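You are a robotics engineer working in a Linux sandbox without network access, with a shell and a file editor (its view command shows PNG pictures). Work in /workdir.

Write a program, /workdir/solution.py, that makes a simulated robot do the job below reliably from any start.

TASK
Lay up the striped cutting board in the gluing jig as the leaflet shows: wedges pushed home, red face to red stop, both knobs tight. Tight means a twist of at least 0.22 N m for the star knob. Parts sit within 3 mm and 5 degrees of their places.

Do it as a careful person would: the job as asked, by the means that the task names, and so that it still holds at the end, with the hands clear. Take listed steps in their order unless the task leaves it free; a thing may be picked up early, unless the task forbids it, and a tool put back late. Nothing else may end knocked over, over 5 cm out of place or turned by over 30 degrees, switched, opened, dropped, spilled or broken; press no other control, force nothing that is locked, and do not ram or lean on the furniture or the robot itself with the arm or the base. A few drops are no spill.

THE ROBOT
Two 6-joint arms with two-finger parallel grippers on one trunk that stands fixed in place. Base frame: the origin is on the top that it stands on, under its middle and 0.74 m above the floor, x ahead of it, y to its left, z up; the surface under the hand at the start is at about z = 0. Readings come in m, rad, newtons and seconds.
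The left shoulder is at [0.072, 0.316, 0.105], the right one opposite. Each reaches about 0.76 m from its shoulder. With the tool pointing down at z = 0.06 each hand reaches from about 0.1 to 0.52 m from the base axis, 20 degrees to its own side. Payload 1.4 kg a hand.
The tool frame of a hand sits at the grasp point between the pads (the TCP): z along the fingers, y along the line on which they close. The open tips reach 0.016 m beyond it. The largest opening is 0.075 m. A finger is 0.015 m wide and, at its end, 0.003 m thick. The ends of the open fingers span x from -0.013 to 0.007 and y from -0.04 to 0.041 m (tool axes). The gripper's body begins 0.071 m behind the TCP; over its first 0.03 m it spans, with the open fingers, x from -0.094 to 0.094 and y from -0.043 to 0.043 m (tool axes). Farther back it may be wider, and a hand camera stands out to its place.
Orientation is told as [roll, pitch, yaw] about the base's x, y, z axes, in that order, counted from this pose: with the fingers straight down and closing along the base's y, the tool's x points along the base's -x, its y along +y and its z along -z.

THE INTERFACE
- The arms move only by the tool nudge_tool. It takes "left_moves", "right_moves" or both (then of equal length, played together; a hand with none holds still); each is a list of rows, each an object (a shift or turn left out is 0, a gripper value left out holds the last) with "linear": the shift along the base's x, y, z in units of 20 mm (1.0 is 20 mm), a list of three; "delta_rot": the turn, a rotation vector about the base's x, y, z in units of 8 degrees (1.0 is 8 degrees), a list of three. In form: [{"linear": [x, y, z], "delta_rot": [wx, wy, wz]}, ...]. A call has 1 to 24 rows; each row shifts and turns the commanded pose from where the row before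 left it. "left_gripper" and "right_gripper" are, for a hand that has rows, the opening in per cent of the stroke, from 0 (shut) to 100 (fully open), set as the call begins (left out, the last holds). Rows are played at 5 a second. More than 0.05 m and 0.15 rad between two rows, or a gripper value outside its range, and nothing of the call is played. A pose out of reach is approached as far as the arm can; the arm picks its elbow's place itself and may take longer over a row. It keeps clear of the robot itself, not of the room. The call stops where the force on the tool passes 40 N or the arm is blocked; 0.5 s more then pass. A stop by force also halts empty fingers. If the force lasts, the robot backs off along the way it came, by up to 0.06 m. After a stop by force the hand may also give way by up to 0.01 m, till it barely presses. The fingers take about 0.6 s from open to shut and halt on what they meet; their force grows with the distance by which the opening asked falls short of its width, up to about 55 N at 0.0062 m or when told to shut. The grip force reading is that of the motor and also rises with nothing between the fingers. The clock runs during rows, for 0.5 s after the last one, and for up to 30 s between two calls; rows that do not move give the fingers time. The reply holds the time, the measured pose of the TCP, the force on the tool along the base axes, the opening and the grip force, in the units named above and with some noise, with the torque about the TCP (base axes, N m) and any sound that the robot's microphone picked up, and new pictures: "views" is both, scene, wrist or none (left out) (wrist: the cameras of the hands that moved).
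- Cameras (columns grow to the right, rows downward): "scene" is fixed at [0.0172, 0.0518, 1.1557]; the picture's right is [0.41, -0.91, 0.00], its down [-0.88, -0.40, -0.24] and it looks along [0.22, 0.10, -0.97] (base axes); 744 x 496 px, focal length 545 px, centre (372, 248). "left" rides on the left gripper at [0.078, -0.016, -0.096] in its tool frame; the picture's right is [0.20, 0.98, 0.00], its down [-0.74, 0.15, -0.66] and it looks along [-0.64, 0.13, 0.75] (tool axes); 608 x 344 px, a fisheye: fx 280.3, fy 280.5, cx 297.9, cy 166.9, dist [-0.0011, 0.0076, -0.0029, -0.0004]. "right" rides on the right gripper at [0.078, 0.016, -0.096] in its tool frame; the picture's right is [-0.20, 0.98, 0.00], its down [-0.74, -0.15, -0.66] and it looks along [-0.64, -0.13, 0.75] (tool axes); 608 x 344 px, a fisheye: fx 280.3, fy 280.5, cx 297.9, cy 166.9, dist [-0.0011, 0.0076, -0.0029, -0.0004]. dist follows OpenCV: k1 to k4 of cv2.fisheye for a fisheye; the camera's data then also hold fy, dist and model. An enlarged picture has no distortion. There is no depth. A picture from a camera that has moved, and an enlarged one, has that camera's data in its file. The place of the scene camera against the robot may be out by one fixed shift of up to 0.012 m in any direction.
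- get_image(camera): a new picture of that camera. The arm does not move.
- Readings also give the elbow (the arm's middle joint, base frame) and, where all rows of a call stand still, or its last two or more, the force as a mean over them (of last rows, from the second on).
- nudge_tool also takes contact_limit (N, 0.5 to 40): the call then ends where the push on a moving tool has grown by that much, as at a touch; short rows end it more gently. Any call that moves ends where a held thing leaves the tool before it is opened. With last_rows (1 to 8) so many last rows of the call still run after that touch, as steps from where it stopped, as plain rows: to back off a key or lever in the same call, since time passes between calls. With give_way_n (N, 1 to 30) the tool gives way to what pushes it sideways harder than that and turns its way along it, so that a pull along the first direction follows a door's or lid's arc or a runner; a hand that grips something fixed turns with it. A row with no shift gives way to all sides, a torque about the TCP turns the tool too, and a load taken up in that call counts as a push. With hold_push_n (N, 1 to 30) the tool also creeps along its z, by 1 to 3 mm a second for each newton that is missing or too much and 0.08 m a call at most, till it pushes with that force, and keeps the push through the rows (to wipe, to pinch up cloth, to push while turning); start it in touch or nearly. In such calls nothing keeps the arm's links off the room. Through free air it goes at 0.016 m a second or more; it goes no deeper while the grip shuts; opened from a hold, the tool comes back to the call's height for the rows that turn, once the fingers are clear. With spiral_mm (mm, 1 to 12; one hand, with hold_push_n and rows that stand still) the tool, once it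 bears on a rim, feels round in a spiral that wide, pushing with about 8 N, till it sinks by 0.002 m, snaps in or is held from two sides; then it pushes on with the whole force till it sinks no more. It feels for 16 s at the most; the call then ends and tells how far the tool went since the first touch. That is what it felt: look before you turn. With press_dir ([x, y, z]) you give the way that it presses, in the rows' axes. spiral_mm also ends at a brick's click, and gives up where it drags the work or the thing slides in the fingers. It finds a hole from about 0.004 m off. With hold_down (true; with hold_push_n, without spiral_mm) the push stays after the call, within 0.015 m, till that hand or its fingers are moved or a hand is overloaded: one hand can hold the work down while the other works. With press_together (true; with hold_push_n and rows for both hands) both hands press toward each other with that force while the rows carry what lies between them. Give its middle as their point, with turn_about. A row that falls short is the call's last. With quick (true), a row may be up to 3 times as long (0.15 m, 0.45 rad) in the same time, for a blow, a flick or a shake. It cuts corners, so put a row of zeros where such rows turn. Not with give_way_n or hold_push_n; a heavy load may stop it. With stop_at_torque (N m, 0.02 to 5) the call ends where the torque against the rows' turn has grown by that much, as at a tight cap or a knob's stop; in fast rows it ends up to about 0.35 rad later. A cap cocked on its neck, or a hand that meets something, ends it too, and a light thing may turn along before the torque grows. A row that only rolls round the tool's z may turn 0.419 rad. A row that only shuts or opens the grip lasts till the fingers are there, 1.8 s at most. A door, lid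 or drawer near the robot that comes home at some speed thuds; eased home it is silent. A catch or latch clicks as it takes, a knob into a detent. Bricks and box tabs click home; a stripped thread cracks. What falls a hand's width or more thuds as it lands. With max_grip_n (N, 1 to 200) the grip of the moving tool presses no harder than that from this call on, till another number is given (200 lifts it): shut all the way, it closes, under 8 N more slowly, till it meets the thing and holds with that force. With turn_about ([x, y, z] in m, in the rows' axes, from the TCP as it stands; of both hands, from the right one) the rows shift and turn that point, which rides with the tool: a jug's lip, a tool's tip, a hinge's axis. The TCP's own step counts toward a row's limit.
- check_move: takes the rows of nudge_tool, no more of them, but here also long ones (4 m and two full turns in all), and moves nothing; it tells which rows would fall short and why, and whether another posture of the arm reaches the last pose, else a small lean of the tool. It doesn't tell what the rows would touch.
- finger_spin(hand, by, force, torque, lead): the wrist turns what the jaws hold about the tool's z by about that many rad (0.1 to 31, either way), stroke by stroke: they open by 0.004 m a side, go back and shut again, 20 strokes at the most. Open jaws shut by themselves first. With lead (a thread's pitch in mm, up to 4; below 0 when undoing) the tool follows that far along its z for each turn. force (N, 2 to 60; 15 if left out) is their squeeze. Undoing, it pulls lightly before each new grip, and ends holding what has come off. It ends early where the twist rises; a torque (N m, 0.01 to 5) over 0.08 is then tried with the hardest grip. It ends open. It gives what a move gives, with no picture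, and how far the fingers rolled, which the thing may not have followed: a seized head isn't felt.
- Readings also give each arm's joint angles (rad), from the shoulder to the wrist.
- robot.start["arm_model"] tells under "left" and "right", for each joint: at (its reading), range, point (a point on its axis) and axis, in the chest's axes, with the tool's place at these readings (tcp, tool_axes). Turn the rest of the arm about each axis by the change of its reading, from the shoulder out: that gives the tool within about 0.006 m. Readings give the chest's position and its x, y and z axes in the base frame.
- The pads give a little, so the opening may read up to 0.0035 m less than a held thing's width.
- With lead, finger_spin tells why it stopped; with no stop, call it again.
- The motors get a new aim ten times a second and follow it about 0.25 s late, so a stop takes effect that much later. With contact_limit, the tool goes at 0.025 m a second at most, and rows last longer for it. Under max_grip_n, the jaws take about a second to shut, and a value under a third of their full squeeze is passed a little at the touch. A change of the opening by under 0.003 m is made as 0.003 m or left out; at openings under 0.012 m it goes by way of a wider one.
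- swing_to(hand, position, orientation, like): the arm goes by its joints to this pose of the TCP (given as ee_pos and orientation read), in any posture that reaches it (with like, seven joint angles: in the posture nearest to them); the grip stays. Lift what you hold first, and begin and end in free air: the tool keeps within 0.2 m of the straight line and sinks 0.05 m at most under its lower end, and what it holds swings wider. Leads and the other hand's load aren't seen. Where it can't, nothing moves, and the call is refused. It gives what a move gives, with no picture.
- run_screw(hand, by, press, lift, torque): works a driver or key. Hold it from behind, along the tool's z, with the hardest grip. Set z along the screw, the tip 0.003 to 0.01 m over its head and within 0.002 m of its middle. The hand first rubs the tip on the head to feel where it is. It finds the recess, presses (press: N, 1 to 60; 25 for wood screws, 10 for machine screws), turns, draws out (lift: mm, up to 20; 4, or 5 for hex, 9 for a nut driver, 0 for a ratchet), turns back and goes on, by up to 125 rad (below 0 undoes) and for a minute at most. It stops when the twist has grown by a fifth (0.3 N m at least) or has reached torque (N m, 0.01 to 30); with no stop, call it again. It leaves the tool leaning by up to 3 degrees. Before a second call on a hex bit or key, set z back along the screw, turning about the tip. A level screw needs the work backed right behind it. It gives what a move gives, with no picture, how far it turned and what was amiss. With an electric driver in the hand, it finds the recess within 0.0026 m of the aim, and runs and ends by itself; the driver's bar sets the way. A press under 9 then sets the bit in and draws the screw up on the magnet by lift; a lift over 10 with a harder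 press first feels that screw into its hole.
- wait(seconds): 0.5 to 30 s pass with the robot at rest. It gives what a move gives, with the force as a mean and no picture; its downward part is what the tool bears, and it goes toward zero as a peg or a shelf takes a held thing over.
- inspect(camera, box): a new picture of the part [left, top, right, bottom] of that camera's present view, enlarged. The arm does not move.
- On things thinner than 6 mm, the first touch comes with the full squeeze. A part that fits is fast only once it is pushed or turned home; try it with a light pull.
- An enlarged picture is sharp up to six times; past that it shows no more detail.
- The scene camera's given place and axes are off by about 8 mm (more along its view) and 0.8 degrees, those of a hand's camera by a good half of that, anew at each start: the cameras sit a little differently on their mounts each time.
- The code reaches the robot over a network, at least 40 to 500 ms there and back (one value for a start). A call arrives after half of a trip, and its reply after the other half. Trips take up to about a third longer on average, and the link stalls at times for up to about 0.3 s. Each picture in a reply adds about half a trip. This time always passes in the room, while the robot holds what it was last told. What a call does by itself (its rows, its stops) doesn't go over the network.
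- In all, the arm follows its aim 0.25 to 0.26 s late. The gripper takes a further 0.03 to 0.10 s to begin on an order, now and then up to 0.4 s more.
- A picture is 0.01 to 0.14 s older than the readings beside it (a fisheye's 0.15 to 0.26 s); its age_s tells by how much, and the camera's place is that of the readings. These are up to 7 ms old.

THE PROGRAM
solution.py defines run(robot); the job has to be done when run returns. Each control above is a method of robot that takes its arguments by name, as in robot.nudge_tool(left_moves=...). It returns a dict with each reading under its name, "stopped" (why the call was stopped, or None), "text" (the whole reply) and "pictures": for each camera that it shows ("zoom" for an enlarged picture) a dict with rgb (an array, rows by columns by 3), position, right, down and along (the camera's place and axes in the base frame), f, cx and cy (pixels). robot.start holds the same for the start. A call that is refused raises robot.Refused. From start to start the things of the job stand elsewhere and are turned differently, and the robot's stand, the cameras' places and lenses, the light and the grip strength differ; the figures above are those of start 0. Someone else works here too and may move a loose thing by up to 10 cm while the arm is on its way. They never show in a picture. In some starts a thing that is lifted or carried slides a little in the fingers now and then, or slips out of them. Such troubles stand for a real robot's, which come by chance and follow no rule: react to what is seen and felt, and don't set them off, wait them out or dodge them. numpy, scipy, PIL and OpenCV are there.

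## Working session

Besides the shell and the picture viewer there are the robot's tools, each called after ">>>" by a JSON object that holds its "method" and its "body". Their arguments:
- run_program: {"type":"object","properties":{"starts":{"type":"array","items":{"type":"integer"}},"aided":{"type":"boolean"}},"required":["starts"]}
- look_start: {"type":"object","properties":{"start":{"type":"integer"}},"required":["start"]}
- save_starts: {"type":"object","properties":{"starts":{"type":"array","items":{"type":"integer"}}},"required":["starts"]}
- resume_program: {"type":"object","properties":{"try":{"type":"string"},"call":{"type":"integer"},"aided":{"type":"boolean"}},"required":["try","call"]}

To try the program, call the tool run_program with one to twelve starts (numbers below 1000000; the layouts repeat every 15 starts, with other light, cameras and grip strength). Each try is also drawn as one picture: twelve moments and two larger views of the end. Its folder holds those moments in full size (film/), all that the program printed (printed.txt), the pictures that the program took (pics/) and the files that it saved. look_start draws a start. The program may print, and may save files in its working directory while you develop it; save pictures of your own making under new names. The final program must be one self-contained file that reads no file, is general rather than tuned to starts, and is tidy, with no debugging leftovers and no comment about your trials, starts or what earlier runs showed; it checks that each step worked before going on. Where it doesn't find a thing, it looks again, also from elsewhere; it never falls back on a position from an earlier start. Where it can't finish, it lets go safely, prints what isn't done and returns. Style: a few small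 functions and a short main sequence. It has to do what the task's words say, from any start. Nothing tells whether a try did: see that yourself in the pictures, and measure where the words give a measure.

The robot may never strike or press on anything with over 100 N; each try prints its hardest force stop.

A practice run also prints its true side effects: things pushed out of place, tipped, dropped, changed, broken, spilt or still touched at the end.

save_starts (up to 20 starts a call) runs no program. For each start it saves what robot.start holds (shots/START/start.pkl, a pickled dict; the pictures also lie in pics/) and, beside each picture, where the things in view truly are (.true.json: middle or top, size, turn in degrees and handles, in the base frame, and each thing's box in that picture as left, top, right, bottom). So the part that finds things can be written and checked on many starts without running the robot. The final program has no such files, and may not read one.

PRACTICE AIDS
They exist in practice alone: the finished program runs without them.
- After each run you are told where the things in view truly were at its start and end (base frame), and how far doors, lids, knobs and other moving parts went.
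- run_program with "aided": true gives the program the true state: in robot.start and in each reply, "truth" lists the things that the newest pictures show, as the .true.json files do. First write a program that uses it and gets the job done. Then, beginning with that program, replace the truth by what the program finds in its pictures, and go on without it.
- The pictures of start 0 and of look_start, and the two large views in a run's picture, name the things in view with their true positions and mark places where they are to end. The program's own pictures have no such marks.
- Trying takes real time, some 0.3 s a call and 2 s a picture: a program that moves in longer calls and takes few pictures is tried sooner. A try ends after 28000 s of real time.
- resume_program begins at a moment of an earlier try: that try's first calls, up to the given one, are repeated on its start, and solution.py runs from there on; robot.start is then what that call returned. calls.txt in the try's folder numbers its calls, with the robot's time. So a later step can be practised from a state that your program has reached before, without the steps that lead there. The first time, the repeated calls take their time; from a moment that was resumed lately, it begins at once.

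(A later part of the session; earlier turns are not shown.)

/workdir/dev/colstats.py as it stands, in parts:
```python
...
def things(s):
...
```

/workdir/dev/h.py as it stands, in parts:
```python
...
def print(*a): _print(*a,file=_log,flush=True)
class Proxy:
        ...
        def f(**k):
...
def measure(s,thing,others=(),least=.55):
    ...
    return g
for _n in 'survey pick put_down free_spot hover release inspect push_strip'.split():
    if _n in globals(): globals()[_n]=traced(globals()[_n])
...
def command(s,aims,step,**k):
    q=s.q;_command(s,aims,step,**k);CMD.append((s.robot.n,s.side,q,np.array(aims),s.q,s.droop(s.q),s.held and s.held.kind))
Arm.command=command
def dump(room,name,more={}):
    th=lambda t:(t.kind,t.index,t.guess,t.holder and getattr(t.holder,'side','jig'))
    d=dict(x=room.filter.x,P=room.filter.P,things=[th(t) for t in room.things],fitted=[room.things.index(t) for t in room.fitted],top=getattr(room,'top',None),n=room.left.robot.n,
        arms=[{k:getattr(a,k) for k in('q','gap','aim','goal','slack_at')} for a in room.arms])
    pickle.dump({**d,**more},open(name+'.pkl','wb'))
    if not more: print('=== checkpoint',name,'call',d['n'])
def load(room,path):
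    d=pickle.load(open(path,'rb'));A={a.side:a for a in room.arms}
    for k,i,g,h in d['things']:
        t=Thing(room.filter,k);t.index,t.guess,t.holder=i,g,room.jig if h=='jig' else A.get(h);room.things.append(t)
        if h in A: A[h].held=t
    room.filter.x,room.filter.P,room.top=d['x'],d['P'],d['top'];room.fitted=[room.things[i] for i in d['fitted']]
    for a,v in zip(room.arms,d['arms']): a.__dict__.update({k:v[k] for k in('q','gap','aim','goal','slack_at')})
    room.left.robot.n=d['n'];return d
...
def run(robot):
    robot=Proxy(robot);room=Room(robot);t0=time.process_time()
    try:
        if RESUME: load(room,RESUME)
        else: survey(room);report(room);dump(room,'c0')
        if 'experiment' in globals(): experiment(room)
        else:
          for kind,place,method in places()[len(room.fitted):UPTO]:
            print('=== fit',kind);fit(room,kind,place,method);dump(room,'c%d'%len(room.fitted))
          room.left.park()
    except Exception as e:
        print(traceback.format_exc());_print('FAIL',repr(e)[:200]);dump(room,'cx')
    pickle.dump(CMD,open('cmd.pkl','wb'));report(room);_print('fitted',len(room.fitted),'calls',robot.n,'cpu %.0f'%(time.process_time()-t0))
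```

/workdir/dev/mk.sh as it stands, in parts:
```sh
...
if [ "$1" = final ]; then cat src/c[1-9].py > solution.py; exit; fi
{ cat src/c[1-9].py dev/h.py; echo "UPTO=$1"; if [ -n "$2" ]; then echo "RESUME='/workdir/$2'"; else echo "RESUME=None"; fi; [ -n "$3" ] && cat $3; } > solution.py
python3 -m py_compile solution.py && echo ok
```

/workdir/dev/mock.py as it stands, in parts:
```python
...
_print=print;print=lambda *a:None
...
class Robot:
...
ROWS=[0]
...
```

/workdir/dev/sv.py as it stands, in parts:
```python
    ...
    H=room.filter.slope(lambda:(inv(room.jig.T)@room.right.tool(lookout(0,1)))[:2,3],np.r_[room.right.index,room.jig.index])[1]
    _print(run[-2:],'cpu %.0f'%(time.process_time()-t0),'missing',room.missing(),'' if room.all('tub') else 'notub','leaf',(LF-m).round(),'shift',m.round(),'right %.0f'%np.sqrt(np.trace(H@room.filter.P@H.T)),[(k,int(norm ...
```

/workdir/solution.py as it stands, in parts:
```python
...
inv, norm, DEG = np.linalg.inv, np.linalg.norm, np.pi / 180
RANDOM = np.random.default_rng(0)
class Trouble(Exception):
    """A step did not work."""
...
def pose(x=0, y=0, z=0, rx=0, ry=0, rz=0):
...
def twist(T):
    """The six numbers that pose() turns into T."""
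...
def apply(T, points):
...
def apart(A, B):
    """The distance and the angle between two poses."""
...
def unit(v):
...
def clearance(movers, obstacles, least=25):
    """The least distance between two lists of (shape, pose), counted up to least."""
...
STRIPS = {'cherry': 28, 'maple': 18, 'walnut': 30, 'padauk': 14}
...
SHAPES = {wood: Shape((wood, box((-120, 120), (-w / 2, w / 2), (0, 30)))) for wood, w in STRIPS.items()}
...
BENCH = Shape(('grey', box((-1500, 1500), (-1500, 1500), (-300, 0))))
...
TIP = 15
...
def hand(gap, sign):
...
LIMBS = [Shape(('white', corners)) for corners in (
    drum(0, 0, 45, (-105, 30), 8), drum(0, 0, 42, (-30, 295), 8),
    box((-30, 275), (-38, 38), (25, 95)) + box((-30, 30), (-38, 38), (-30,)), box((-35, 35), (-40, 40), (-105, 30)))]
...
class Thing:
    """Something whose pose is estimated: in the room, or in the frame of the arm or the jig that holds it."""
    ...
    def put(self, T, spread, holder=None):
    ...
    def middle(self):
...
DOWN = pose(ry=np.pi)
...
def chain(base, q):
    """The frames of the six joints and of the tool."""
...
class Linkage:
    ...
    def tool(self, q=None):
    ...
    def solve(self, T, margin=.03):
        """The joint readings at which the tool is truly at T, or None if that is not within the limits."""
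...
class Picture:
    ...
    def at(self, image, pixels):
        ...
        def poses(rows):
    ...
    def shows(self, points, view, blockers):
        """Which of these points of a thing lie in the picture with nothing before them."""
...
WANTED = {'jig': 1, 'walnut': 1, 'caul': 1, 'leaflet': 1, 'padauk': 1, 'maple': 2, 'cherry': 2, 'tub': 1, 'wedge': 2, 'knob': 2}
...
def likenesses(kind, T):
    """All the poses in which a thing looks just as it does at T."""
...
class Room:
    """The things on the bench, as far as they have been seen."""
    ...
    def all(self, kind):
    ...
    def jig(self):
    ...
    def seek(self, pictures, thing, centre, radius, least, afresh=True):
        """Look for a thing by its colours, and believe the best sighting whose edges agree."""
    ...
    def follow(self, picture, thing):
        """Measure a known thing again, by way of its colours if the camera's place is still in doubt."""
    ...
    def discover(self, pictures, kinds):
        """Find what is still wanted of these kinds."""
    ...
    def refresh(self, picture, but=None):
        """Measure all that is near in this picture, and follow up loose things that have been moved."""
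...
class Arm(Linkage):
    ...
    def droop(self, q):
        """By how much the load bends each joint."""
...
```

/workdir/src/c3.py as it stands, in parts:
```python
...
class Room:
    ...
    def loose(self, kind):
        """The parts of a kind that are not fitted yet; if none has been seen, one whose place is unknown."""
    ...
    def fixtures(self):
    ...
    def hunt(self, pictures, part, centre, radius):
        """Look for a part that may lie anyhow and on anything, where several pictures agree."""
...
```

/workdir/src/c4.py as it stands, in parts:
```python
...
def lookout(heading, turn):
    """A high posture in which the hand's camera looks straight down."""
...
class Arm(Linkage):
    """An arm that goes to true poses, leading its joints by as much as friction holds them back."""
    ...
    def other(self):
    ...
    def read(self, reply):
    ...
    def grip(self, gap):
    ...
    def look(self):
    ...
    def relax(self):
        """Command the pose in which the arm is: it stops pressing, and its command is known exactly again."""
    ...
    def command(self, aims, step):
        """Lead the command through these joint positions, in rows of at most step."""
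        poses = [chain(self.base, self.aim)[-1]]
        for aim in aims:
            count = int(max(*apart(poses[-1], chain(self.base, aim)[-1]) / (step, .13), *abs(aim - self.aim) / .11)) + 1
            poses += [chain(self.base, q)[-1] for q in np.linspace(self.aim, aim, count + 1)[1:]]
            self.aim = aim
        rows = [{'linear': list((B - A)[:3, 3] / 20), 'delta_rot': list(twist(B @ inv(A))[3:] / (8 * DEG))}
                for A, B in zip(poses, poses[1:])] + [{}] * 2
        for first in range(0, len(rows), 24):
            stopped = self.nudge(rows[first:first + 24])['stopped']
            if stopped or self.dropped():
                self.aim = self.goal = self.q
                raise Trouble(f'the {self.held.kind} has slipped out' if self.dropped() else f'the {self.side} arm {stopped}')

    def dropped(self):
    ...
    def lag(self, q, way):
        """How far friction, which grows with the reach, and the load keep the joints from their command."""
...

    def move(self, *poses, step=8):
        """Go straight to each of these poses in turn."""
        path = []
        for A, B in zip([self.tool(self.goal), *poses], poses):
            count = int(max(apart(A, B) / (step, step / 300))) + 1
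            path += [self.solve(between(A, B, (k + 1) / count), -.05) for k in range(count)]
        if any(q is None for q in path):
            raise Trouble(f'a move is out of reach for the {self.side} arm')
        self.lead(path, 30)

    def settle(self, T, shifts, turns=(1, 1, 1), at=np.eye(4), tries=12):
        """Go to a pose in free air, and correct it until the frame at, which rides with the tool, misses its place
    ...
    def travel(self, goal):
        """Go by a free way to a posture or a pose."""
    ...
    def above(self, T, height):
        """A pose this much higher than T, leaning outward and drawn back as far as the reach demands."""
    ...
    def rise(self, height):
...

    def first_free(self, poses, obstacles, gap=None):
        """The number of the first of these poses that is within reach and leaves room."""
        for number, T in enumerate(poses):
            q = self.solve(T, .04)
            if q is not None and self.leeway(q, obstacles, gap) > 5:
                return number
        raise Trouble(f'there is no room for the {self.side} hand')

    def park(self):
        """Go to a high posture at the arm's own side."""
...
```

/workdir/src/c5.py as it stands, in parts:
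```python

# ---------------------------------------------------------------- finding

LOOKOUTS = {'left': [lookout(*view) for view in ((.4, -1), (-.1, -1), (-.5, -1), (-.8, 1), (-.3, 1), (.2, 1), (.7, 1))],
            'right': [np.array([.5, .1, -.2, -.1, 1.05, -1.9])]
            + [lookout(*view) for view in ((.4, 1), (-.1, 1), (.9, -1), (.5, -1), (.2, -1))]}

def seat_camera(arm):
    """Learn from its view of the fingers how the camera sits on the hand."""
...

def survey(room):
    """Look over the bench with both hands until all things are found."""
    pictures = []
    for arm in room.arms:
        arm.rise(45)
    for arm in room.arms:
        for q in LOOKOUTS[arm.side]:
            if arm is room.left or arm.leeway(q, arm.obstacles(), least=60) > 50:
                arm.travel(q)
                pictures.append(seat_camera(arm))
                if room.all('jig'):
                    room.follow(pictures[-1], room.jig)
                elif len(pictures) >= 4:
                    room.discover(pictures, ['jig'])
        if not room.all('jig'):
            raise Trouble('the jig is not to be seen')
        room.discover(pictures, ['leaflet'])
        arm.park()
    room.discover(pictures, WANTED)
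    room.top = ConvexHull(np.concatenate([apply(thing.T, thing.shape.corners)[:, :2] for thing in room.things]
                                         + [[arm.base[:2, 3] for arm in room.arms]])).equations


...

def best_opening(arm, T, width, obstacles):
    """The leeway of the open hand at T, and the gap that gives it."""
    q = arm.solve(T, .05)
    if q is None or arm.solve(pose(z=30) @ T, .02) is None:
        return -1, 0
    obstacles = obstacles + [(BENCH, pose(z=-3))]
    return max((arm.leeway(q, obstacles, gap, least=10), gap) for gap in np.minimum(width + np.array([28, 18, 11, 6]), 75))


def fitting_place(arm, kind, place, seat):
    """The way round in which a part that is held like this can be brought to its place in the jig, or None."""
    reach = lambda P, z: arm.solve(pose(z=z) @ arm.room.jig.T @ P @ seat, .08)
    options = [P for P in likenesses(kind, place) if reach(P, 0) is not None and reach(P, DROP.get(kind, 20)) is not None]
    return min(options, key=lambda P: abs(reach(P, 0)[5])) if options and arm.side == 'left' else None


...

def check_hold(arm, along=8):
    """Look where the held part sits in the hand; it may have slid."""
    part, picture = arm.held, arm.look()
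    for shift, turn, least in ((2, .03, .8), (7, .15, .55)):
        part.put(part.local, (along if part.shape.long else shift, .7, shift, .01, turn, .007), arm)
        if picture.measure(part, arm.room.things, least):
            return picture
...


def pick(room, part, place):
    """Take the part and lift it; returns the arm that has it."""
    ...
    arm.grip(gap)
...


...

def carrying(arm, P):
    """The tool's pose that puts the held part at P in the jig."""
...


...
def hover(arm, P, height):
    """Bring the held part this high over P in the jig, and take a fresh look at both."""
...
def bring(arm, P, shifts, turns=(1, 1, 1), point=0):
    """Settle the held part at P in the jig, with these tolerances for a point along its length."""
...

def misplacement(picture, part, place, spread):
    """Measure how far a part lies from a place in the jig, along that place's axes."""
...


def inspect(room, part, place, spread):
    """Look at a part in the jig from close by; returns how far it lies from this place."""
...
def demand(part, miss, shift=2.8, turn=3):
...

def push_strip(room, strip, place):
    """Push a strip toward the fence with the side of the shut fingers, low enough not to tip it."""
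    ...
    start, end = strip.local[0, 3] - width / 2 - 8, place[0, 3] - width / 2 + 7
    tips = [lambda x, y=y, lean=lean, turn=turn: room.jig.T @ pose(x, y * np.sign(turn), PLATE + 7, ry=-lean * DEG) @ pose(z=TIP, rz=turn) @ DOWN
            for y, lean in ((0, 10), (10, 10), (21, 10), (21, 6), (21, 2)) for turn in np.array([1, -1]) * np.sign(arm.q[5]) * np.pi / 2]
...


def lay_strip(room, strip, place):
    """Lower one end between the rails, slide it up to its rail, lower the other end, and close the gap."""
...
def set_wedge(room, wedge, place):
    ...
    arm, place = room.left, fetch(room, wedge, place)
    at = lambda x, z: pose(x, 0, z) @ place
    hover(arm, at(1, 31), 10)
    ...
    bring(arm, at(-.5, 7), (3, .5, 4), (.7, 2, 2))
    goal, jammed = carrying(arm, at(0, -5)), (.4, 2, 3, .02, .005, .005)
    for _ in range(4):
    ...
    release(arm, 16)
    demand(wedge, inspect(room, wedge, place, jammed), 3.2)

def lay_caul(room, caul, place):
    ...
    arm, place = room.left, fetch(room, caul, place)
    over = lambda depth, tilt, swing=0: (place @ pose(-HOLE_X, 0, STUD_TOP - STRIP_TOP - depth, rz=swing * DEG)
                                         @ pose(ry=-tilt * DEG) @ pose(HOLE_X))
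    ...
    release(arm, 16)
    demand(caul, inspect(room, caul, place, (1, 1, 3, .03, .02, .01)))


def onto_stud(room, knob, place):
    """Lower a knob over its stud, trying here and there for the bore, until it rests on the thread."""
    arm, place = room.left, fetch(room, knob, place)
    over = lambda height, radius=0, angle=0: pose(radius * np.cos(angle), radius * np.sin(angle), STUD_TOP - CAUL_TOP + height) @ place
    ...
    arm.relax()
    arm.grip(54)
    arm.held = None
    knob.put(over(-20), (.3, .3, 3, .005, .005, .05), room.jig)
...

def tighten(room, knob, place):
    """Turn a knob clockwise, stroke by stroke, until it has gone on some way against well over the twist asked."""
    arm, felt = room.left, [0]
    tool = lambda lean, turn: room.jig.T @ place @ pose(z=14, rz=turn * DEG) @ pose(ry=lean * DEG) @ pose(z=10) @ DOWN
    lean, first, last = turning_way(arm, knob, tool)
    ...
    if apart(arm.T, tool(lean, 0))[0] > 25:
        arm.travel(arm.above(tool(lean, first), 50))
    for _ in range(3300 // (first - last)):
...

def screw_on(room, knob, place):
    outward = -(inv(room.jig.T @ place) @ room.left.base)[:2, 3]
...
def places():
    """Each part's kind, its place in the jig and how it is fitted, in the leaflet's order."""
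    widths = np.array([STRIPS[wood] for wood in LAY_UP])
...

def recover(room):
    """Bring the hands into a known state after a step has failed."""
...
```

```bash
cd /workdir && python3 - <<'E'
import re
s=open('src/c4.py').read()
s=s.replace("        poses = [chain(self.base, self.aim)[-1]]","        way = [chain(self.base, self.aim)[-1]]").replace("apart(poses[-1], chain","apart(way[-1], chain").replace("            poses += [chain","            way += [chain").replace("zip(poses, poses[1:])","zip(way, way[1:])")
s=s.replace("def move(self, *poses, step=8)","def move(self, *targets, step=8)").replace("zip([self.tool(self.goal), *poses], poses)","zip([self.tool(self.goal), *targets], targets)")
s=s.replace("def first_free(self, poses, obstacles","def first_free(self, targets, obstacles").replace("enumerate(poses)","enumerate(targets)")
open('src/c4.py','w').write(s)
old=open('src/c5.py').read()
def part(a,b): return old[old.index(a):old.index(b)]
new='''

# ---------------------------------------------------------------- finding

'''+part("LOOKOUTS = ","def survey(room)")+'''def far_looks(arm):
    """Pictures from those of the arm's lookouts that have room."""
    for q in LOOKOUTS[arm.side]:
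        if arm.side == 'left' or arm.leeway(q, arm.obstacles(), least=60) > 50:
            arm.travel(q)
            yield seat_camera(arm)
    arm.park()


def close_looks(room, point):
    """Pictures of a place from three sides, taken by the nearer hand."""
    arm = min(room.arms, key=lambda arm: norm(point - arm.base[:3, 3]))
    x, y = point[:2] - arm.base[:2, 3]
    spot = pose(*arm.base[:2, 3], rz=np.arctan2(y, x)) @ pose(np.clip(np.hypot(x, y), 230, 470))
    arm.other.park()
    for turn in RANDOM.normal((-1.1, 0, 1.1), .15):
        views = [arm.above(spot @ pose(rz=turn * share) @ pose(-back) @ DOWN, height)
                 for share in (1, .6, .3) for height in (145, 190) for back in (100, 50, 0)]
        arm.travel(views[arm.first_free(views, arm.obstacles())])
        yield arm.look()


def survey(room):
    """Look over the bench with both hands and find the things on it."""
    pictures = []
    for arm in room.arms:
        arm.rise(45)
    for arm in room.arms:
        for picture in far_looks(arm):
            pictures.append(picture)
            if room.all('jig'):
                room.follow(picture, room.jig)
            elif len(pictures) >= 4:
                room.discover(pictures, ['jig'])
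        if not room.all('jig'):
            raise Trouble('the jig is not to be seen')
        room.discover(pictures, ['leaflet'])
    room.discover(pictures, WANTED)
    room.top = ConvexHull(np.concatenate([apply(thing.T, thing.shape.corners)[:, :2] for thing in room.things]
                                         + [[arm.base[:2, 3] for arm in room.arms]])).equations


def find_nearby(room, part):
    pictures = list(close_looks(room, part.middle))
    for picture in pictures:
        room.refresh(picture, part)
    return room.hunt(pictures, part, part.middle, 250)


def find(room, part):
    """Look for a part that is not where it was: close by at first, then all over the bench."""
    if not find_nearby(room, part):
        room.right.park()
        pictures = [*far_looks(room.left), *far_looks(room.right)]
        if not (room.hunt(pictures, part, room.jig.middle, 650) and find_nearby(room, part)):
            raise Trouble(f'the {part.kind} is not to be seen')


# ---------------------------------------------------------------- taking and putting down

DROP = {'wedge': 32, 'caul': 58, 'knob': 32}
Hold = collections.namedtuple('Hold', 'cost reach seat width fits')
Plan = collections.namedtuple('Plan', 'cost arm hold gap tool way_in')


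@functools.cache
def holds(kind):
    """The ways to hold a part, the best first.  The tool's pose on the part is reach at first, and seat once the
    pads have turned the part square to them; fits tells whether it can be fitted in that hold."""
    slants = list(itertools.product((0, 10, 20, 32, 45), (0, 11) if kind == 'knob' else (0, 11, 22, 32)))
    if kind == 'knob':
        spots = [(0, pose(z=24), 37.2, True), (3, pose(z=28), 37.2, False), (4, pose(z=26, rz=np.pi / 6), 40, False)]
    elif kind == 'wedge':
        spots = [(2 * (k % 2) + (60 - z) / 8, pose(z=z, rz=k * np.pi / 2), 30 + 8 * (k % 2), k == 0 and z == 60)
                 for k in range(4) for z in (60, 45)]
    else:
        best, height, width, thickness = (-57, 23, 32, 25) if kind == 'caul' else (22, 27, STRIPS[kind], 30)
        on_side = pose(z=thickness / 2, rx=np.pi / 2) @ pose(z=18 - width / 4)
        spots = [(abs(x) / 5, pose(best + x, z=height), width, True) for x in (0, 10)]
        spots += [((x / 40) ** 2 + extra, pose(x) @ T, across, False) for x in (0, -25, 25, -50, 50, -75, 75, -95, 95)
                  for extra, T, across in ((0, pose(z=height), width), (5, on_side, thickness))]
    if not SHAPES[kind].long:
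        slants += [(lean, 0) for lean in (52, 60, 70, 90, 112, 135, 142, 150, 180)]
    slants, found = sorted({(a * lean, b * roll) for lean, roll in slants for a in (1, -1) for b in (1, -1)}), []
    for (cost, T, width, fits), (lean, roll) in itertools.product(spots, slants):
        reach, seat = [T @ pose(z=-10, rx=r * DEG) @ pose(ry=lean * DEG) @ pose(z=10) @ DOWN for r in (roll, 0)]
        found.append(Hold(cost + abs(lean) / 8 + abs(roll) / 4, reach, seat, width, fits and abs(lean) <= (32 if kind == 'knob' else 10)))
    return sorted(found, key=lambda hold: hold.cost)


'''+part("def best_opening(","def fitting_place(")+'''def fitting_place(arm, part, seat):
    """The way round in which a part that is held like this can be brought to its place in the jig, or None."""
    reach = lambda P, z: arm.solve(pose(z=z) @ arm.room.jig.T @ P @ seat, .08)
    options = [P for P in likenesses(part.kind, part.place) if (P @ seat)[2, 2] < 0 and arm.side == 'left'
               and reach(P, 0) is not None and reach(P, DROP.get(part.kind, 20)) is not None]
    return min(options, key=lambda P: abs(reach(P, 0)[5]), default=None)


def plan_grasp(arms, part, T, most=np.inf):
    """The best way to take a part that lies at T.  One that needs a second grasp before fitting costs over 25."""
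    best, alike = Plan(most, *[None] * 5), likenesses(part.kind, T)
    for hold, arm in itertools.product(holds(part.kind), arms):
        ways = [U for U in alike if (U @ hold.reach)[2, 2] < -.6] if hold.cost < best.cost else []
        direct = ways and hold.fits and fitting_place(arm, part, hold.seat) is not None
        cost = hold.cost + (0 if direct else 25 + (arm.side == 'right'))
        for U in ways if cost < best.cost else ():
            leeway, gap = best_opening(arm, U @ hold.reach, hold.width, arm.obstacles([part]) + [(part.shape, U)])
            total = cost + max(8 - leeway, 0) ** 2 / 2 + abs(arm.solve(U @ hold.reach)[5]) / 2 if leeway > 1 else np.inf
            if total < best.cost:
                across = (U @ hold.seat)[:3, 1]
                best = Plan(total, arm, hold, gap, U @ hold.reach, unit((0, 0, 1) - across * across[2]))
    return best


def upright(part):
    """The part's pose if it stands upright on the bench, else None."""
    T = max(likenesses(part.kind, part.T), key=lambda U: U[2, 2])
    return pose(*T[:2, 3], rz=np.arctan2(T[1, 0], T[0, 0])) if -8 < T[2, 3] < 4 and T[2, 2] > .994 else None


def still_there(room, picture, part):
    """Look whether a part lies as it did, or stands upright not far from there."""
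    T, along = upright(part), 50 if part.shape.long else 3
    part.put(*((part.T, (along, 3, 3, .03, .03, .03)) if T is None else (T, (along, 2.5, .3, .003, .003, .04))))
    return picture.measure(part, room.things, .65) or T is not None and room.seek([picture], part, part.middle, 130, .45)


def approach(room, part):
    """Bring an open hand close over the part, looking at it twice on the way; returns the plan for the grasp."""
    for _ in range(6):
        plan = plan_grasp(room.arms, part, part.T)
        arm = plan.arm
        if arm is None:
            raise Trouble(f'no hand can get at the {part.kind}')
        arm.other.park()
        arm.grip(75)
        arm.travel(arm.above(plan.tool, 90))
        for height in (90, 30):
            picture = arm.look()
            room.refresh(picture, part)
            if not still_there(room, picture, part):
                raise Trouble(f'the {part.kind} is gone')
            before, plan = plan, plan_grasp([arm], part, part.T)
            if plan.arm is None or (apart(plan.tool, before.tool) > (height / 3, .4)).any():
                break
            if height < 90:
                return plan
            arm.move(pose(*30 * plan.way_in) @ plan.tool)
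        arm.rise(50)
    raise Trouble(f'the {part.kind} is not seen well')


'''+part("def check_hold(","def pick(")+'''def pick(room, part):
    """Take the part and lift it; returns the arm that has it."""
    _, arm, hold, gap, T, way_in = approach(room, part)
    arm.grip(gap)
    arm.settle(pose(*24 * way_in) @ T, (2.5, 1.5, 2), at=pose(z=TIP))
    arm.move(T, step=6)
    if (arm.T - T)[2, 3] < 10:
        arm.settle(T, (5, 5, 3), (4, 4, 4), tries=2)
    if (arm.T - T)[2, 3] > 6:
        raise Trouble(f'a finger has landed on something at the {part.kind}')
    arm.grip(0)
    if not -4.5 < arm.gap - hold.width < 2.5:
        raise Trouble(f'the fingers have missed the {part.kind}')
    part.put(pose(*(inv(arm.T) @ T)[:3, 3] * (1, 0, 1)) @ inv(hold.seat), np.zeros(6), arm)
    arm.held = part
    arm.rise(80)
    if part.kind == 'cherry' and (arm.gap > 28.4) != (hold.width > 29):  # only the fingers can tell its two widths apart
        part.put(part.local @ pose(z=15, rx=np.pi / 2) @ pose(z=-15), np.zeros(6), arm)
    check_hold(arm, 40)
    return arm


def release(arm, extra):
    """Open the fingers a little and draw them out."""
    part = arm.held
    part.put(part.T, (3, 3, 2, .02, .02, .03))
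    arm.held = None
    arm.grip(arm.gap + extra)
    arm.relax()
    if abs(arm.T[2, 1]) > .5:
        arm.move(arm.T @ pose(z=-30), step=4)
    arm.rise(90)
    arm.grip(75)


def resting_pose(arm):
    """A pose on the bench for the held part: as nearly upright as the hand allows."""
    part = arm.held
    seat = inv(min(likenesses(part.kind, part.local), key=lambda U: U[2, 2]))
    for angle in np.arange(0, np.pi, .02):
        T = pose(0, 0, 0, *angle * unit(np.cross(seat[:3, 2], (0, 0, -1))))
        T[2, 3] = -apply(T, part.shape.corners)[:, 2].min()
        if clearance([(shape, T @ seat) for shape in hand(arm.gap, arm.sign)], [(BENCH, pose())]) > (-4 if part.shape.long else 3):
            break
    return T @ seat @ part.local


def free_spot(arm):
    """A bare spot on the bench where the held part can be put down and the left hand can take it for fitting."""
    room, part, resting, options = arm.room, arm.held, resting_pose(arm), []
    obstacles = arm.obstacles() + [(LIMBS[0], either.base) for either in room.arms]
    for x, y, turn in RANDOM.uniform((110, -200, -np.pi), (480, 560, np.pi), (4000, 3)):
        spot = pose(x, y, rz=turn)
        inside = (apply(spot, part.shape.corners)[:, :2] @ room.top[:, :2].T + room.top[:, 2]).max() < 0
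        if inside and len(options) < 150 and all(arm.solve(pose(z=z) @ spot @ resting @ inv(part.local), .1) is not None for z in (0, 28)):
            space = clearance([(part.shape, spot @ resting)], obstacles, 45)
            options += [(space - norm((spot - part.T)[:2, 3]) / 40, spot)] * int(space > 12)
    for most, (_, spot) in itertools.product((3, 20, 60), sorted(options, key=lambda option: -option[0])):
        q = arm.solve(spot @ resting @ inv(part.local))
        if arm.leeway(q, arm.obstacles(), min(arm.gap + 16, 75)) > 8 and plan_grasp([room.left], part, spot, most).arm:
            return spot @ resting
    raise Trouble(f'there is no room to put down the {part.kind}')


def put_down(arm):
    """Put the held part on a free spot, pressing it lightly so that it does not fall."""
    part, spot = arm.held, free_spot(arm)
    arm.travel(arm.above(spot @ inv(part.local), 80))
    with contextlib.suppress(Trouble):
        arm.room.refresh(check_hold(arm))
    with contextlib.suppress(Trouble):
        arm.move(*[pose(z=z) @ spot @ inv(part.local) for z in (28, -5)], step=6)
    release(arm, 16 if abs(arm.T[2, 1]) < .5 else 6)


def fetch(room, part):
    """Get the part into the left hand, by way of the bench if need be; returns its place, the right way round."""
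    for _ in range(4):
        arm = pick(room, part)
        seats = [inv(U) for U in likenesses(part.kind, part.local)]
        if any((apart(hold.seat, seat) < (11, .2)).all() for hold in holds(part.kind) if hold.fits for seat in seats):
            place = fitting_place(arm, part, inv(part.local))
            if place is not None:
                return place
        put_down(arm)
        if upright(part) is None:
            find(room, part)
    raise Trouble(f'the {part.kind} does not come into the right hold')


# ---------------------------------------------------------------- fitting

'''+part("def carrying(","def misplacement(")+'''def lies_near(room, part, shifts, turns):
    """Whether the part is believed to lie within these shifts (mm) and turns (degrees) of its place."""
    misses = [twist(inv(room.jig.T @ part.place) @ U) for U in likenesses(part.kind, part.T)]
    return (np.abs(misses) < np.r_[shifts, np.multiply(turns, DEG)]).all(1).any()


'''+part("def misplacement(","def push_strip(")+'''def lower_strip(room, strip):
    """Lower one end between the rails, slide it up to its rail, and lower the other end."""
    arm, place = room.left, pose(-10) @ fetch(room, strip)
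    tilted = lambda inset, height, tilt: place @ pose(120 - inset, 0, height, ry=tilt * DEG) @ pose(-120)
    hover(arm, tilted(7, 12, 5), 21)
    bring(arm, tilted(7, 12, 5), (2, 2, 2), (1, 1, .7))
    arm.move(*[carrying(arm, tilted(*way)) for way in ((7, 1, 5), (-8, 1, 5), (-7, -1, -1), (-1, -3, 0))], step=3)
    release(arm, 7)
    demand(strip, inspect(room, strip, place, (3, 2.5, 2.5, .02, .025, .015)) * (0, 0, 1, 0, 1, 0), 2.8, 1.3)


def push_strip(room, strip):
    """Push a strip toward the fence with the side of the shut fingers, low enough not to tip it."""
    arm, width = room.left, STRIPS[strip.kind]
    start, end = apply(inv(room.jig.T), strip.middle)[0] - width / 2 - 8, strip.place[0, 3] - width / 2 + 7
'''+part("    tips = [lambda x","def lay_strip(")+'''def lay_strip(room, strip):
    if not lies_near(room, strip, (4, 30, 3), (6, 1.3, 5)):
        lower_strip(room, strip)
    for _ in range(3):
        push_strip(room, strip)
        miss = inspect(room, strip, strip.place, (1, 3, 2, .02, .02, .02))
        if abs(miss[1]) + 100 * abs(miss[5]) < 2.5:
            break
    demand(strip, miss)


JAMMED = (.4, 2, 3, .02, .005, .005)


def drive_wedge(room, wedge):
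    """Slide a wedge down the slope of its stop, and push it in until it is as deep as the leaflet shows."""
    arm, place = room.left, fetch(room, wedge)
'''+part("    at = lambda x, z: pose(x, 0, z) @ place","    demand(wedge, inspect").replace("goal, jammed = carrying(arm, at(0, -5)), (.4, 2, 3, .02, .005, .005)","goal = carrying(arm, at(0, -5))").replace("jammed","JAMMED")+'''

def set_wedge(room, wedge):
    if not lies_near(room, wedge, (2.5, 2.5, 2.5), (3, 3, 3)):
        drive_wedge(room, wedge)
    demand(wedge, inspect(room, wedge, wedge.place, JAMMED), 3.2)


def thread_caul(room, caul):
    """Put the near hole over its stud, then swing the far hole over the other stud while lowering the caul."""
    arm, place = room.left, fetch(room, caul)
'''+part("    over = lambda depth, tilt","    demand(caul, inspect")+'''

def lay_caul(room, caul):
    if not lies_near(room, caul, (3, 3, 2.5), (3, 1.5, 2)):
        thread_caul(room, caul)
    demand(caul, inspect(room, caul, caul.place, (1, 1, 3, .03, .02, .01)))


'''+part("def onto_stud(","def screw_on(").replace("fetch(room, knob, place)","fetch(room, knob)").replace("def onto_stud(room, knob, place)","def onto_stud(room, knob)").replace("def tighten(room, knob, place)","def tighten(room, knob)").replace("room.jig.T @ place @ pose(z=14","room.jig.T @ knob.place @ pose(z=14").replace("        arm.travel(arm.above(tool(lean, first), 50))","        arm.grip(54)\n        arm.travel(arm.above(tool(lean, first), 50))")+'''def screw_on(room, knob):
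    outward = -(inv(room.jig.T @ knob.place) @ room.left.base)[:2, 3]
    knob.place = knob.place @ pose(rz=np.arctan2(outward[1], outward[0]))
    if not lies_near(room, knob, (4, 4, 18), (12, 12, 31)):
        onto_stud(room, knob)
    tighten(room, knob)
    room.left.rise(80)
    room.left.grip(75)
    demand(knob, inspect(room, knob, pose(z=-1.5) @ knob.place, (.3, .3, 3, .005, .005, .3)) * (0, 0, 1, 0, 0, 0), 3.5)


# ---------------------------------------------------------------- the job

def steps():
'''+part('''    """Each part's kind''',"def recover(")+'''def let_go(arm):
    """Empty a hand and lift it clear, putting down what it holds."""
    arm.relax()
    if arm.dropped():
        arm.held.put(pose(*arm.held.middle[:2], rz=np.arctan2(*arm.held.T[1::-1, 0])), np.zeros(6))
        arm.held = None
    if not arm.held:
        arm.grip(arm.gap + 8)
    if arm.T[2, 3] < 135:
        arm.rise(min(145 - arm.T[2, 3], 90))
    if arm.held:
        put_down(arm)
    arm.grip(75)


def fit(room, kind, place, method):
    """Fit the part of this kind that is easiest to take; after a mishap, find it again and start over."""
    for part in room.loose(kind):
        part.place = place
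    part = min(room.loose(kind), key=lambda part: plan_grasp(room.arms, part, part.T).cost)
    for attempt in range(8):
        try:
            if attempt:
                for arm in room.arms:
                    let_go(arm)
                find(room, part)
            method(room, part)
            return room.fitted.append(part)
        except Trouble as trouble:
            print(f'Trying again: {trouble}.')
    raise Trouble(f'the {kind} does not get into its place')


def run(robot):
    room = Room(robot)
    try:
        survey(room)
        for step in steps():
            fit(room, *step)
    except Trouble as trouble:
        print(f'Giving up: {trouble}. Not fitted:', ', '.join(step[0] for step in steps()[len(room.fitted):]))
        for arm in room.arms:
            with contextlib.suppress(Trouble):
                let_go(arm)
    for arm in room.arms:
        with contextlib.suppress(Trouble):
            arm.park()
'''
open('src/c5.py','w').write(new)
s=open('dev/h.py').read()
s=s.replace("'survey pick put_down free_spot hover release inspect push_strip'","'survey pick put_down free_spot hover release inspect push_strip find let_go'").replace("s.droop(s.q)","s.lag(s.q,np.zeros(6))").replace("places()[","steps()[")
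s=s.replace("th=lambda t:(t.kind,t.index,t.guess,t.holder and getattr(t.holder,'side','jig'))","th=lambda t:(t.kind,t.index,t.guess,t.holder and getattr(t.holder,'side','jig'),t.place)").replace("for k,i,g,h in d['things']:","for k,i,g,h,*pl in d['things']:").replace("t=Thing(room.filter,k);t.index","t=Thing(room.filter,k);t.place=pl[0] if pl else None;t.index")
open('dev/h.py','w').write(s)
E
sed -i "s/'missing',room.missing()/'missing',[k for k in WANTED if len(room.all(k))<WANTED[k]]/" dev/sv.py
dev/mk.sh 11 && python3 -m pyflakes solution.py 2>/dev/null | head; sed -n '/^def drive_wedge/,/^def set_wedge/p;/^def push_strip/,/^def lay_strip/p' src/c5.py; cat dev/mock.py dev/mall.sh
```

```text
ok
def push_strip(room, strip):
    """Push a strip toward the fence with the side of the shut fingers, low enough not to tip it."""
    arm, width = room.left, STRIPS[strip.kind]
    start, end = apply(inv(room.jig.T), strip.middle)[0] - width / 2 - 8, strip.place[0, 3] - width / 2 + 7
    tips = [lambda x, y=y, lean=lean, turn=turn: room.jig.T @ pose(x, y * np.sign(turn), PLATE + 7, ry=-lean * DEG) @ pose(z=TIP, rz=turn) @ DOWN
            for y, lean in ((0, 10), (10, 10), (21, 10), (21, 6), (21, 2)) for turn in np.array([1, -1]) * np.sign(arm.q[5]) * np.pi / 2]
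    tip = tips[arm.first_free([tip(start) for tip in tips], arm.obstacles([strip]), 0)]
    arm.grip(0)
    arm.travel(arm.above(tip(start), 75))
    arm.settle(pose(z=30) @ tip(start), (2, 2, 1.5), at=pose(z=TIP))
    arm.move(tip(start), tip(end), step=4)
    arm.move(tip(end - 15))
    arm.rise(80)
    arm.grip(75)


def lay_strip(room, strip):
def drive_wedge(room, wedge):
    """Slide a wedge down the slope of its stop, and push it in until it is as deep as the leaflet shows."""
    arm, place = room.left, fetch(room, wedge)
    at = lambda x, z: pose(x, 0, z) @ place
    hover(arm, at(1, 31), 10)
    bring(arm, at(1, 31), (1, 1, 2))
    arm.move(*[carrying(arm, at(*way)) for way in ((1, 21.5), (-4, 21), (-3, 14), (-.5, 7))], step=3)
    expect(arm, at(0, 7), 6)
    look_at_work(arm)
    bring(arm, at(-.5, 7), (3, .5, 4), (.7, 2, 2))
    goal = carrying(arm, at(0, -5))
    for _ in range(4):
        arm.move(goal, step=3)
        arm.relax()
        held = wedge.local
        proud = misplacement(arm.look(), wedge, place, JAMMED)[2]
        print('proud', proud)
        wedge.put(held, np.zeros(6), arm)
        if proud < 1:
            break
        goal = pose(z=-min(2.5 * proud, 6)) @ goal
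    release(arm, 16)


def set_wedge(room, wedge):
# planner test without physics or vision: mock.py start[:seed] ...
import glob,sys,time,pickle,traceback
exec(''.join(open(f).read() for f in sorted(glob.glob('src/c[1-9].py'))))
exec('def things'+open('dev/vt.py').read().split('def things')[1].split('def survey_log')[0]);sys.path.insert(0,'dev');import truth as TR
np.set_printoptions(precision=2,suppress=True,linewidth=190)
_print=print;print=lambda *a:None
class Pic:
    def __init__(s,arm): s.arm=arm
    def measure(s,*a,**k): return True
class Robot:
    def __init__(s,n): s.start=pickle.load(open(f'shots/{n%15}/start.pkl','rb'))
ROWS=[0]
def nudge(s,rows,**o): s.q=s.aim;ROWS[0]+=len(rows);return {'stopped':None}
def grip(s,gap,f=0): s.gap=gap if gap>0 or not s.want else s.want
Arm.nudge=nudge;Arm.grip=grip;Arm.look=lambda s:Pic(s);Arm.LAG=np.zeros(6)+1e-9;Arm.droop=lambda s,q:np.zeros(6);Arm.want=0;Arm.relax=lambda s:None
Room.refresh=lambda *a,**k:None;Room.seek=lambda *a,**k:True
_approach=approach;OUT=[]
def approach(*a):
    r=_approach(*a);r[1].want=r.hold.width;t=twist(r.hold.reach@DOWN);OUT.append('%s%s%.0f'%(a[1].kind[:2],r[1].side[0].upper(),r[0])+('(%d,%d,%d)'%(t[0],t[4]/DEG,t[3]/DEG) if r[0]>4 else ''));return r
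_release=release
def release(arm,*a): _release(arm,*a);arm.want=0
exec(open('dev/mockx.py').read())
for arg in sys.argv[1:]:
    n,seed=(list(map(int,arg.split(':')))+[None])[:2]
    room=Room(Robot(n));t0=time.time();OUT.clear();ROWS[0]=0
    for k,T in things(n)[::-1]:
        t=Thing(room.filter,k);t.put(T,np.zeros(6));room.things.append(t)
    if not room.all('leaflet'): t=Thing(room.filter,'leaflet');t.put(room.jig.T@pose(175),np.zeros(6));room.things.append(t)
    room.top=ConvexHull(np.concatenate([apply(t.T,t.shape.corners)[:,:2] for t in room.things]+[[a.base[:2,3] for a in room.arms]])).equations
    try:
        for a in room.arms: a.q=a.aim=a.goal=lookout(.3,a.sign);a.park()
        for kind,place,method in places(): fit(room,kind,place,method)
    except Trouble as e: OUT.append('FAIL %s @%s'%(e,[f.name+':%d'%f.lineno for f in traceback.extract_tb(e.__traceback__)][2:]))
    _print(arg,'%.0fs rows %d'%(time.time()-t0,ROWS[0]),*OUT,flush=True)
#!/bin/bash
cd /workdir; export OMP_NUM_THREADS=1; python3 dev/mock.py 0$1 1$1 2$1 3$1 4$1 5$1 6$1 7$1 > dev/o1 2>&1 & python3 dev/mock.py 8$1 9$1 10$1 11$1 12$1 13$1 14$1 > dev/o2 2>&1; wait; cat dev/o1 dev/o2
```

```bash
cd /workdir && python3 - <<'E'
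def sub(path, a, b, n=1):
    s=open(path).read(); assert s.count(a)>=1,(path,a); open(path,'w').write(s.replace(a,b) if n==0 else s.replace(a,b,n))
c5='src/c5.py'
sub(c5,'''        proud = misplacement(arm.look(), wedge, place, JAMMED)[2]
        print('proud', proud)
        wedge.put(held, np.zeros(6), arm)
''','''        try:
            proud = misplacement(arm.look(), wedge, place, JAMMED)[2]
        finally:
            wedge.put(held, np.zeros(6), arm)
''')
sub(c5,"    if not arm.held:\n        arm.grip(arm.gap + 8)","    if not arm.held and arm.gap > 8:\n        arm.grip(arm.gap + 8)")
sub(c5,"if (P @ seat)[2, 2] < 0 and arm.side == 'left'","if P[2, 2] > .9 and arm.side == 'left'")
sub(c5,'''        seats = [inv(U) for U in likenesses(part.kind, part.local)]
        if any((apart(hold.seat, seat) < (11, .2)).all() for hold in holds(part.kind) if hold.fits for seat in seats):
            place = fitting_place(arm, part, inv(part.local))
            if place is not None:
                return place
''','''        seat = inv(part.local)
        place = fitting_place(arm, part, seat)
        if place is not None and any((apart(hold.seat, seat) < (11, .2)).all() for hold in holds(part.kind) if hold.fits):
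            return place
''')
sub('dev/mock.py',"Arm.LAG=np.zeros(6)+1e-9;Arm.droop=lambda s,q:np.zeros(6)","Arm.lag=lambda s,q,w:w*1e-9")
sub('dev/mock.py',"places()","steps()")
E
cat dev/mockx.py; dev/mall.sh
```

```text
Arm.moment=property(lambda s:.6,lambda s,v:None)
def misplacement(pic,part,place,spread):
    part.put(place,spread,pic.arm.room.jig);return np.array([0,0,-.5,0,0,0])
print=lambda *a:OUT.append(str(a[1])) if a[0]=='way' else OUT.append(a[0]) if a[0].startswith('Try') else None
_tighten=tighten
def tighten(room,*a): _tighten(room,*a);room.left.want=0
0 14s rows 2490 chL0 maL0 waL0 paL0 maL28(-3,-19,0) maL2 chL0 weR27(0,0,0) weL1 weR28(1,0,15) weL1 caL0 knR26(0,0,0) knL3 (0, 60, -60) knR27(0,0,0) knL3 (0, 60, -60)
1 11s rows 2315 chL0 maL0 waR27(22,0,0) waL0 paL6(22,0,-21) maL0 chL0 weL4(-1,-9,10) weR30(-5,-32,0) weL2 caL6(-58,-9,10) knL0 (0, 60, -60) knR26(0,0,0) knL3 (-10, 60, -60)
2 8s rows 2152 chL0 maL0 waL2 paL0 maL4(33,9,0) chL2 weL26(1,0,15) weL1 weR28(-1,-9,0) weL2 caR27(0,0,0) caL1 knL0 (0, 60, -60) knL4(-5,-32,0) (0, 60, -60)
3 10s rows 2382 chL0 maL2 waL0 paL0 maL7(22,0,21) chL0 weL7(-1,-9,21) weL27(1,0,15) weL1 caR27(0,0,0) caL1 knR27(0,0,0) knL2 (0, 60, -60) knR27(0,0,0) knL3 (0, 60, -60)
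4 8s rows 2061 chL0 maL4 waL1 paL0 maL21(20,-9,-31) chL0 weR26(0,0,0) weL2 weR29(3,0,31) weL1 caL0 knL0 (0, 60, -60) knL1 (0, 60, -60)
5 8s rows 2110 chL0 maL0 waL0 paL0 maL4(20,-9,-10) chL0 weL1 weR28(1,0,15) weL2 caR26(0,0,0) caL1 knL1 (0, 60, -60) knL13(-5,-31,-10) (0, 60, -60)
6 9s rows 1825 chL0 maL0 waL0 paL2 maL0 chL4(20,-9,-10) weL0 weL28(0,-7,-7) weL1 caL0 knL1 (0, 60, -60) knL4(-5,-32,0) (0, 60, -60)
7 16s rows 2174 chL5(23,9,-10) maL0 waL0 paL0 maL41(-78,-19,-21) maL1 chL32(-53,-19,-10) chL0 weL27(0,0,0) weL0 weR28(-1,0,15) weL0 caL1 knL0 (0, 60, -60) knL3 (-10, 60, -60)
8 12s rows 2212 chL0 maL0 waL0 paL0 maL21(20,-9,-31) chL1 weL24(0,0,0) weL26(1,0,15) weL2 caL0 knR27(0,0,0) knL3 (0, 60, -60) knR30(-5,-32,0) knL3 (0, 60, -60)
9 10s rows 2271 chL0 maL0 waL2 paL0 maL29(-5,-32,0) maL0 chL0 weL25(0,0,0) weL2 weR26(0,0,0) weL1 caR27(0,0,0) caL1 knL0 (0, 60, -60) knL4(-5,-32,0) (0, 60, -60)
10 7s rows 2064 chL0 maL0 waL1 paL0 maL1 chL0 weL1 weR26(0,0,0) weL1 caL2 knL0 (0, 60, -60) knR26(0,0,0) knL3 (0, 60, -60)
11 16s rows 2300 chL0 maL0 waL1 paL0 maL41(16,-31,-21) maL0 chL0 weL25(0,0,0) weL0 weR35(0,-40,-40) weL1 caL5(-57,0,10) knL0 (0, 60, -60) knR28(1,9,0) knL3 (0, 60, -60)
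12 9s rows 2265 chL0 maL0 waR26(22,0,0) waL2 paL0 maL1 chL0 weR27(0,0,0) weL2 weR29(-3,-19,0) weL1 caL0 knL0 (0, 60, -60) knL0 (0, 60, -60)
13 8s rows 1943 chL0 maL3 waL0 paL0 maL7(22,0,21) chL0 weL7(-1,-9,21) weR26(0,0,0) weL1 caL0 knL0 (0, 60, -60) knL13(-5,-31,10) (0, 60, -60)
14 7s rows 1886 chL0 maL1 waL2 paL0 maL0 chL0 weL0 weR30(0,-17,0) weL0 caL2 knL0 (0, 60, -60) knL4(-5,-32,0) (0, 60, -60)
```

```bash
cd /workdir && cat > dev/mock2.py <<'E'
# planner test on dropped parts: mock2.py kind n
import sys
KIND,N=sys.argv[1],int(sys.argv[2]);sys.argv=sys.argv[:1]
exec(open('dev/mock.py').read())
def topple(part):
    T=part.T.copy();c=part.shape.middle.copy()
    if part.kind=='knob': c[2]=15.2
    if part.kind=='wedge': c=np.array([1.9,0,33.8])
    P=part.shape.corners-c;R=T[:3,:3];h=lambda R:-(P@R[2]).min()
    for step in (.02,.004):
      while True:
        C=[pose(0,0,0,step*np.cos(a),step*np.sin(a))[:3,:3]@R for a in np.arange(0,6.28,.1)];B=min(C,key=h)
        if h(B)>h(R)-1e-6: break
        R=B
    m=apply(T,c);T[:3,:3]=R;T[:3,3]=(m[0],m[1],h(R))-R@c;part.put(T,np.zeros(6))
tilt=lambda p:'[%d]'%(np.arccos(max(U[2,2] for U in likenesses(p.kind,p.T)).clip(-1,1))/DEG)
def find(room,part): OUT.append(tilt(part));topple(part);OUT.append(tilt(part))
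Room.seek=lambda *a,**k:True
rs=np.random.default_rng(1)
for i in range(N):
    n=i%15;room=Room(Robot(n));t0=time.time();OUT.clear();ROWS[0]=0
    for k,T in things(n)[::-1]:
        t=Thing(room.filter,k);t.put(T,np.zeros(6));room.things.append(t)
    room.top=ConvexHull(np.concatenate([apply(t.T,t.shape.corners)[:,:2] for t in room.things]+[[a.base[:2,3] for a in room.arms]])).equations
    S=steps();k=[s[0] for s in S].index(KIND)
    for kind,place,_ in S[:k]:
        p=room.loose(kind)[0];p.put(place,np.zeros(6),room.jig);room.fitted.append(p)
    part=room.loose(KIND)[0];part.place=S[k][1]
    while True:
        R=Rotation.random(random_state=rs).as_rotvec();part.put(pose(rs.uniform(150,450),rs.uniform(-200,500),50,*R),np.zeros(6));topple(part)
        if upright(part) is None and part.middle[2]<40 and clearance([(part.shape,part.T)],[(t.shape,t.T) for t in room.things+room.fixtures() if t is not part]+[(LIMBS[0],a.base) for a in room.arms])>8: break
    OUT.append(str(part.middle.round())+tilt(part)+str(part.T[2,:3].round(1)))
    try:
        for a in room.arms: a.q=a.aim=a.goal=lookout(.3,a.sign);a.park()
        fetch(room,part);OUT.append('OK')
    except Trouble as e: OUT.append('FAIL %s @%s'%(e,[f.name+':%d'%f.lineno for f in traceback.extract_tb(e.__traceback__)][2:]))
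    _print(n,'%.0fs'%(time.time()-t0),*OUT,flush=True)
E
export OMP_NUM_THREADS=1; (python3 dev/mock2.py padauk 10; python3 dev/mock2.py caul 6) > dev/o1 2>&1 & (python3 dev/mock2.py wedge 14;python3 dev/mock2.py knob 12) > dev/o2 2>&1; wait; cat dev/o1 dev/o2 | cut -c1-200
```

```text
0 4s [164. -55.   7.][89][-0.  1. -0.] paL30(0,0,90) FAIL a place is out of reach for the left arm @['put_down:1194', 'travel:906']
1 0s [146. 382.  16.][40][ 0.  -0.6 -0.8] paL2 OK
2 3s [188. 441.   7.][89][ 0. -1. -0.] paL30(0,0,90) FAIL a place is out of reach for the left arm @['put_down:1194', 'travel:906']
3 2s [ 163. -161.    7.][89][-0. -1. -0.] paL31(-25,0,90) [18] [17] paL2 OK
4 2s [ 251. -121.    7.][89][0. 1. 0.] paL31(-25,0,90) FAIL a move is out of reach for the left arm @['put_down:1199', 'release:21', 'release:1158', 'rise:922', 'move:853']
5 1s [362. -77.  17.][25][-0.  -0.4 -0.9] paL1 OK
6 2s [ 153. -203.    7.][89][0. 1. 0.] paL31(25,0,90) FAIL there is no room to put down the padauk @['put_down:1193', 'free_spot:1188']
7 2s [413. 487.   7.][89][ 0. -1. -0.] paL31(0,0,90) [18] [0] paL1 OK
8 1s [239. -41.  17.][28][-0.   0.5  0.9] paL5(23,9,-10) OK
9 2s [ 223. -163.    7.][89][ 0. -1.  0.] paR31(0,0,90) [18] [13] paL1 OK
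0 3s [331. 432.  16.][89][-0. -1.  0.] caL30(0,0,90) [19] [0] caL0 OK
1 1s [203. 373.  16.][89][0. 1. 0.] caL31(25,0,90) FAIL a place is out of reach for the left arm @['put_down:1194', 'travel:906']
2 2s [347.  91.  16.][89][0. 1. 0.] caL30(0,0,90) [19] [0] caL0 OK
3 1s [317. -73.  16.][89][-0.  1. -0.] caL31(0,0,90) [19] [0] caL1 OK
4 2s [ 303. -107.   16.][89][-0. -1. -0.] caR31(0,0,90) [19] [0] caL0 OK
5 2s [147.  22.  16.][89][-0.  1.  0.] caL31(0,0,90) [19] [0] caL1 OK
0 2s [301. 468.  15.][89][0. 1. 0.] weL37(0,54,-54) [9] [0] weL0 OK
1 2s [206. 474.  32.][179][-0.  0. -1.] weL42(-7,0,166) [91] [90] weL33(-8,-60,0) weL0 OK
2 1s [182. 127.  15.][90][-0.  1. -0.] weL35(0,-46,-46) weL1 OK
3 1s [332. 418.  15.][90][ 0. -1. -0.] weL38(0,54,54) [17] [0] weL0 OK
4 2s [234.  18.  15.][89][-0.  1.  0.] weL33(0,35,-35) weL2 OK
5 1s [347.  73.  15.][89][0. 1. 0.] weR34(0,35,-35) weL1 OK
6 1s [258.  53.  15.][89][ 0. -1.  0.] weR34(0,35,35) weL0 OK
7 2s [355. 440.  15.][90][ 0. -1. -0.] weL38(0,-69,69) [25] [90] weL36(0,-54,54) weL1 OK
8 1s [ 235. -126.   15.][82][1.  0.  0.1] weR32(7,0,68) weL1 OK
9 1s [ 296. -126.   15.][89][-0. -1.  0.] weR34(0,35,35) weL1 OK
10 2s [185. 281.  15.][82][1.  0.  0.1] weL34(8,59,0) weL2 OK
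11 1s [254. 459.  19.][89][-1. -0.  0.] weL32(-7,0,68) weL0 OK
12 3s [328.  78.  32.][179][-0.  0. -1.] weL43(6,141,0) [97] [82] weL31(5,31,0) weL1 OK
13 1s [134.  37.  19.][89][-1.  0.  0.] weL31(-7,0,68) weL1 OK
0 5s [196.  93.  18.][89][ 0.9 -0.5  0. ] knL42(10,89,0) [48] [54] knL5(-5,-32,0) OK
1 2s [298. 478.  12.][179][-0.  0. -1.] knL43(-6,-142,0) [90] [90] knL33(-8,-60,0) [10] [0] knL0 OK
2 2s [202. 477.  12.][179][-0. -0. -1.] knL43(-6,-142,0) [90] [89] knL34(-9,-70,0) [19] [0] knL0 OK
3 3s [330. 430.  12.][179][-0.  0. -1.] knL44(-6,-142,0) [90] [89] knL36(-10,-90,0) [38] [54] knL31(-7,-45,0) knL0 OK
4 1s [335. 402.  15.][59][-0.7  0.4  0.5] knL13(-3,-19,10) OK
5 1s [398.  -8.  15.][59][0.  0.9 0.5] knL17(-5,-32,0) OK
6 3s [386. -40.  12.][179][ 0. -0. -1.] knL44(-6,-142,0) [90] [89] knR38(-10,-90,0) [38] [54] knR33(-7,-52,0) knL1 OK
7 2s [249.  20.  12.][179][ 0.  0. -1.] knL44(-6,-142,0) [90] [89] knR32(7,44,0) knL0 OK
8 3s [230. 103.  12.][179][ 0.  0. -1.] knL43(-6,-142,0) [90] [89] knR32(7,44,0) knL0 OK
9 1s [317. -73.  15.][53][0.4 0.7 0.6] knR28(1,9,0) knL0 OK
10 1s [274.  56.  15.][53][ 0.4 -0.7  0.6] knL5(1,9,0) OK
11 2s [341. 441.  12.][179][-0. -0. -1.] knL43(-6,-142,0) [90] [89] knL35(9,69,0) [27] [0] knL0 OK
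```

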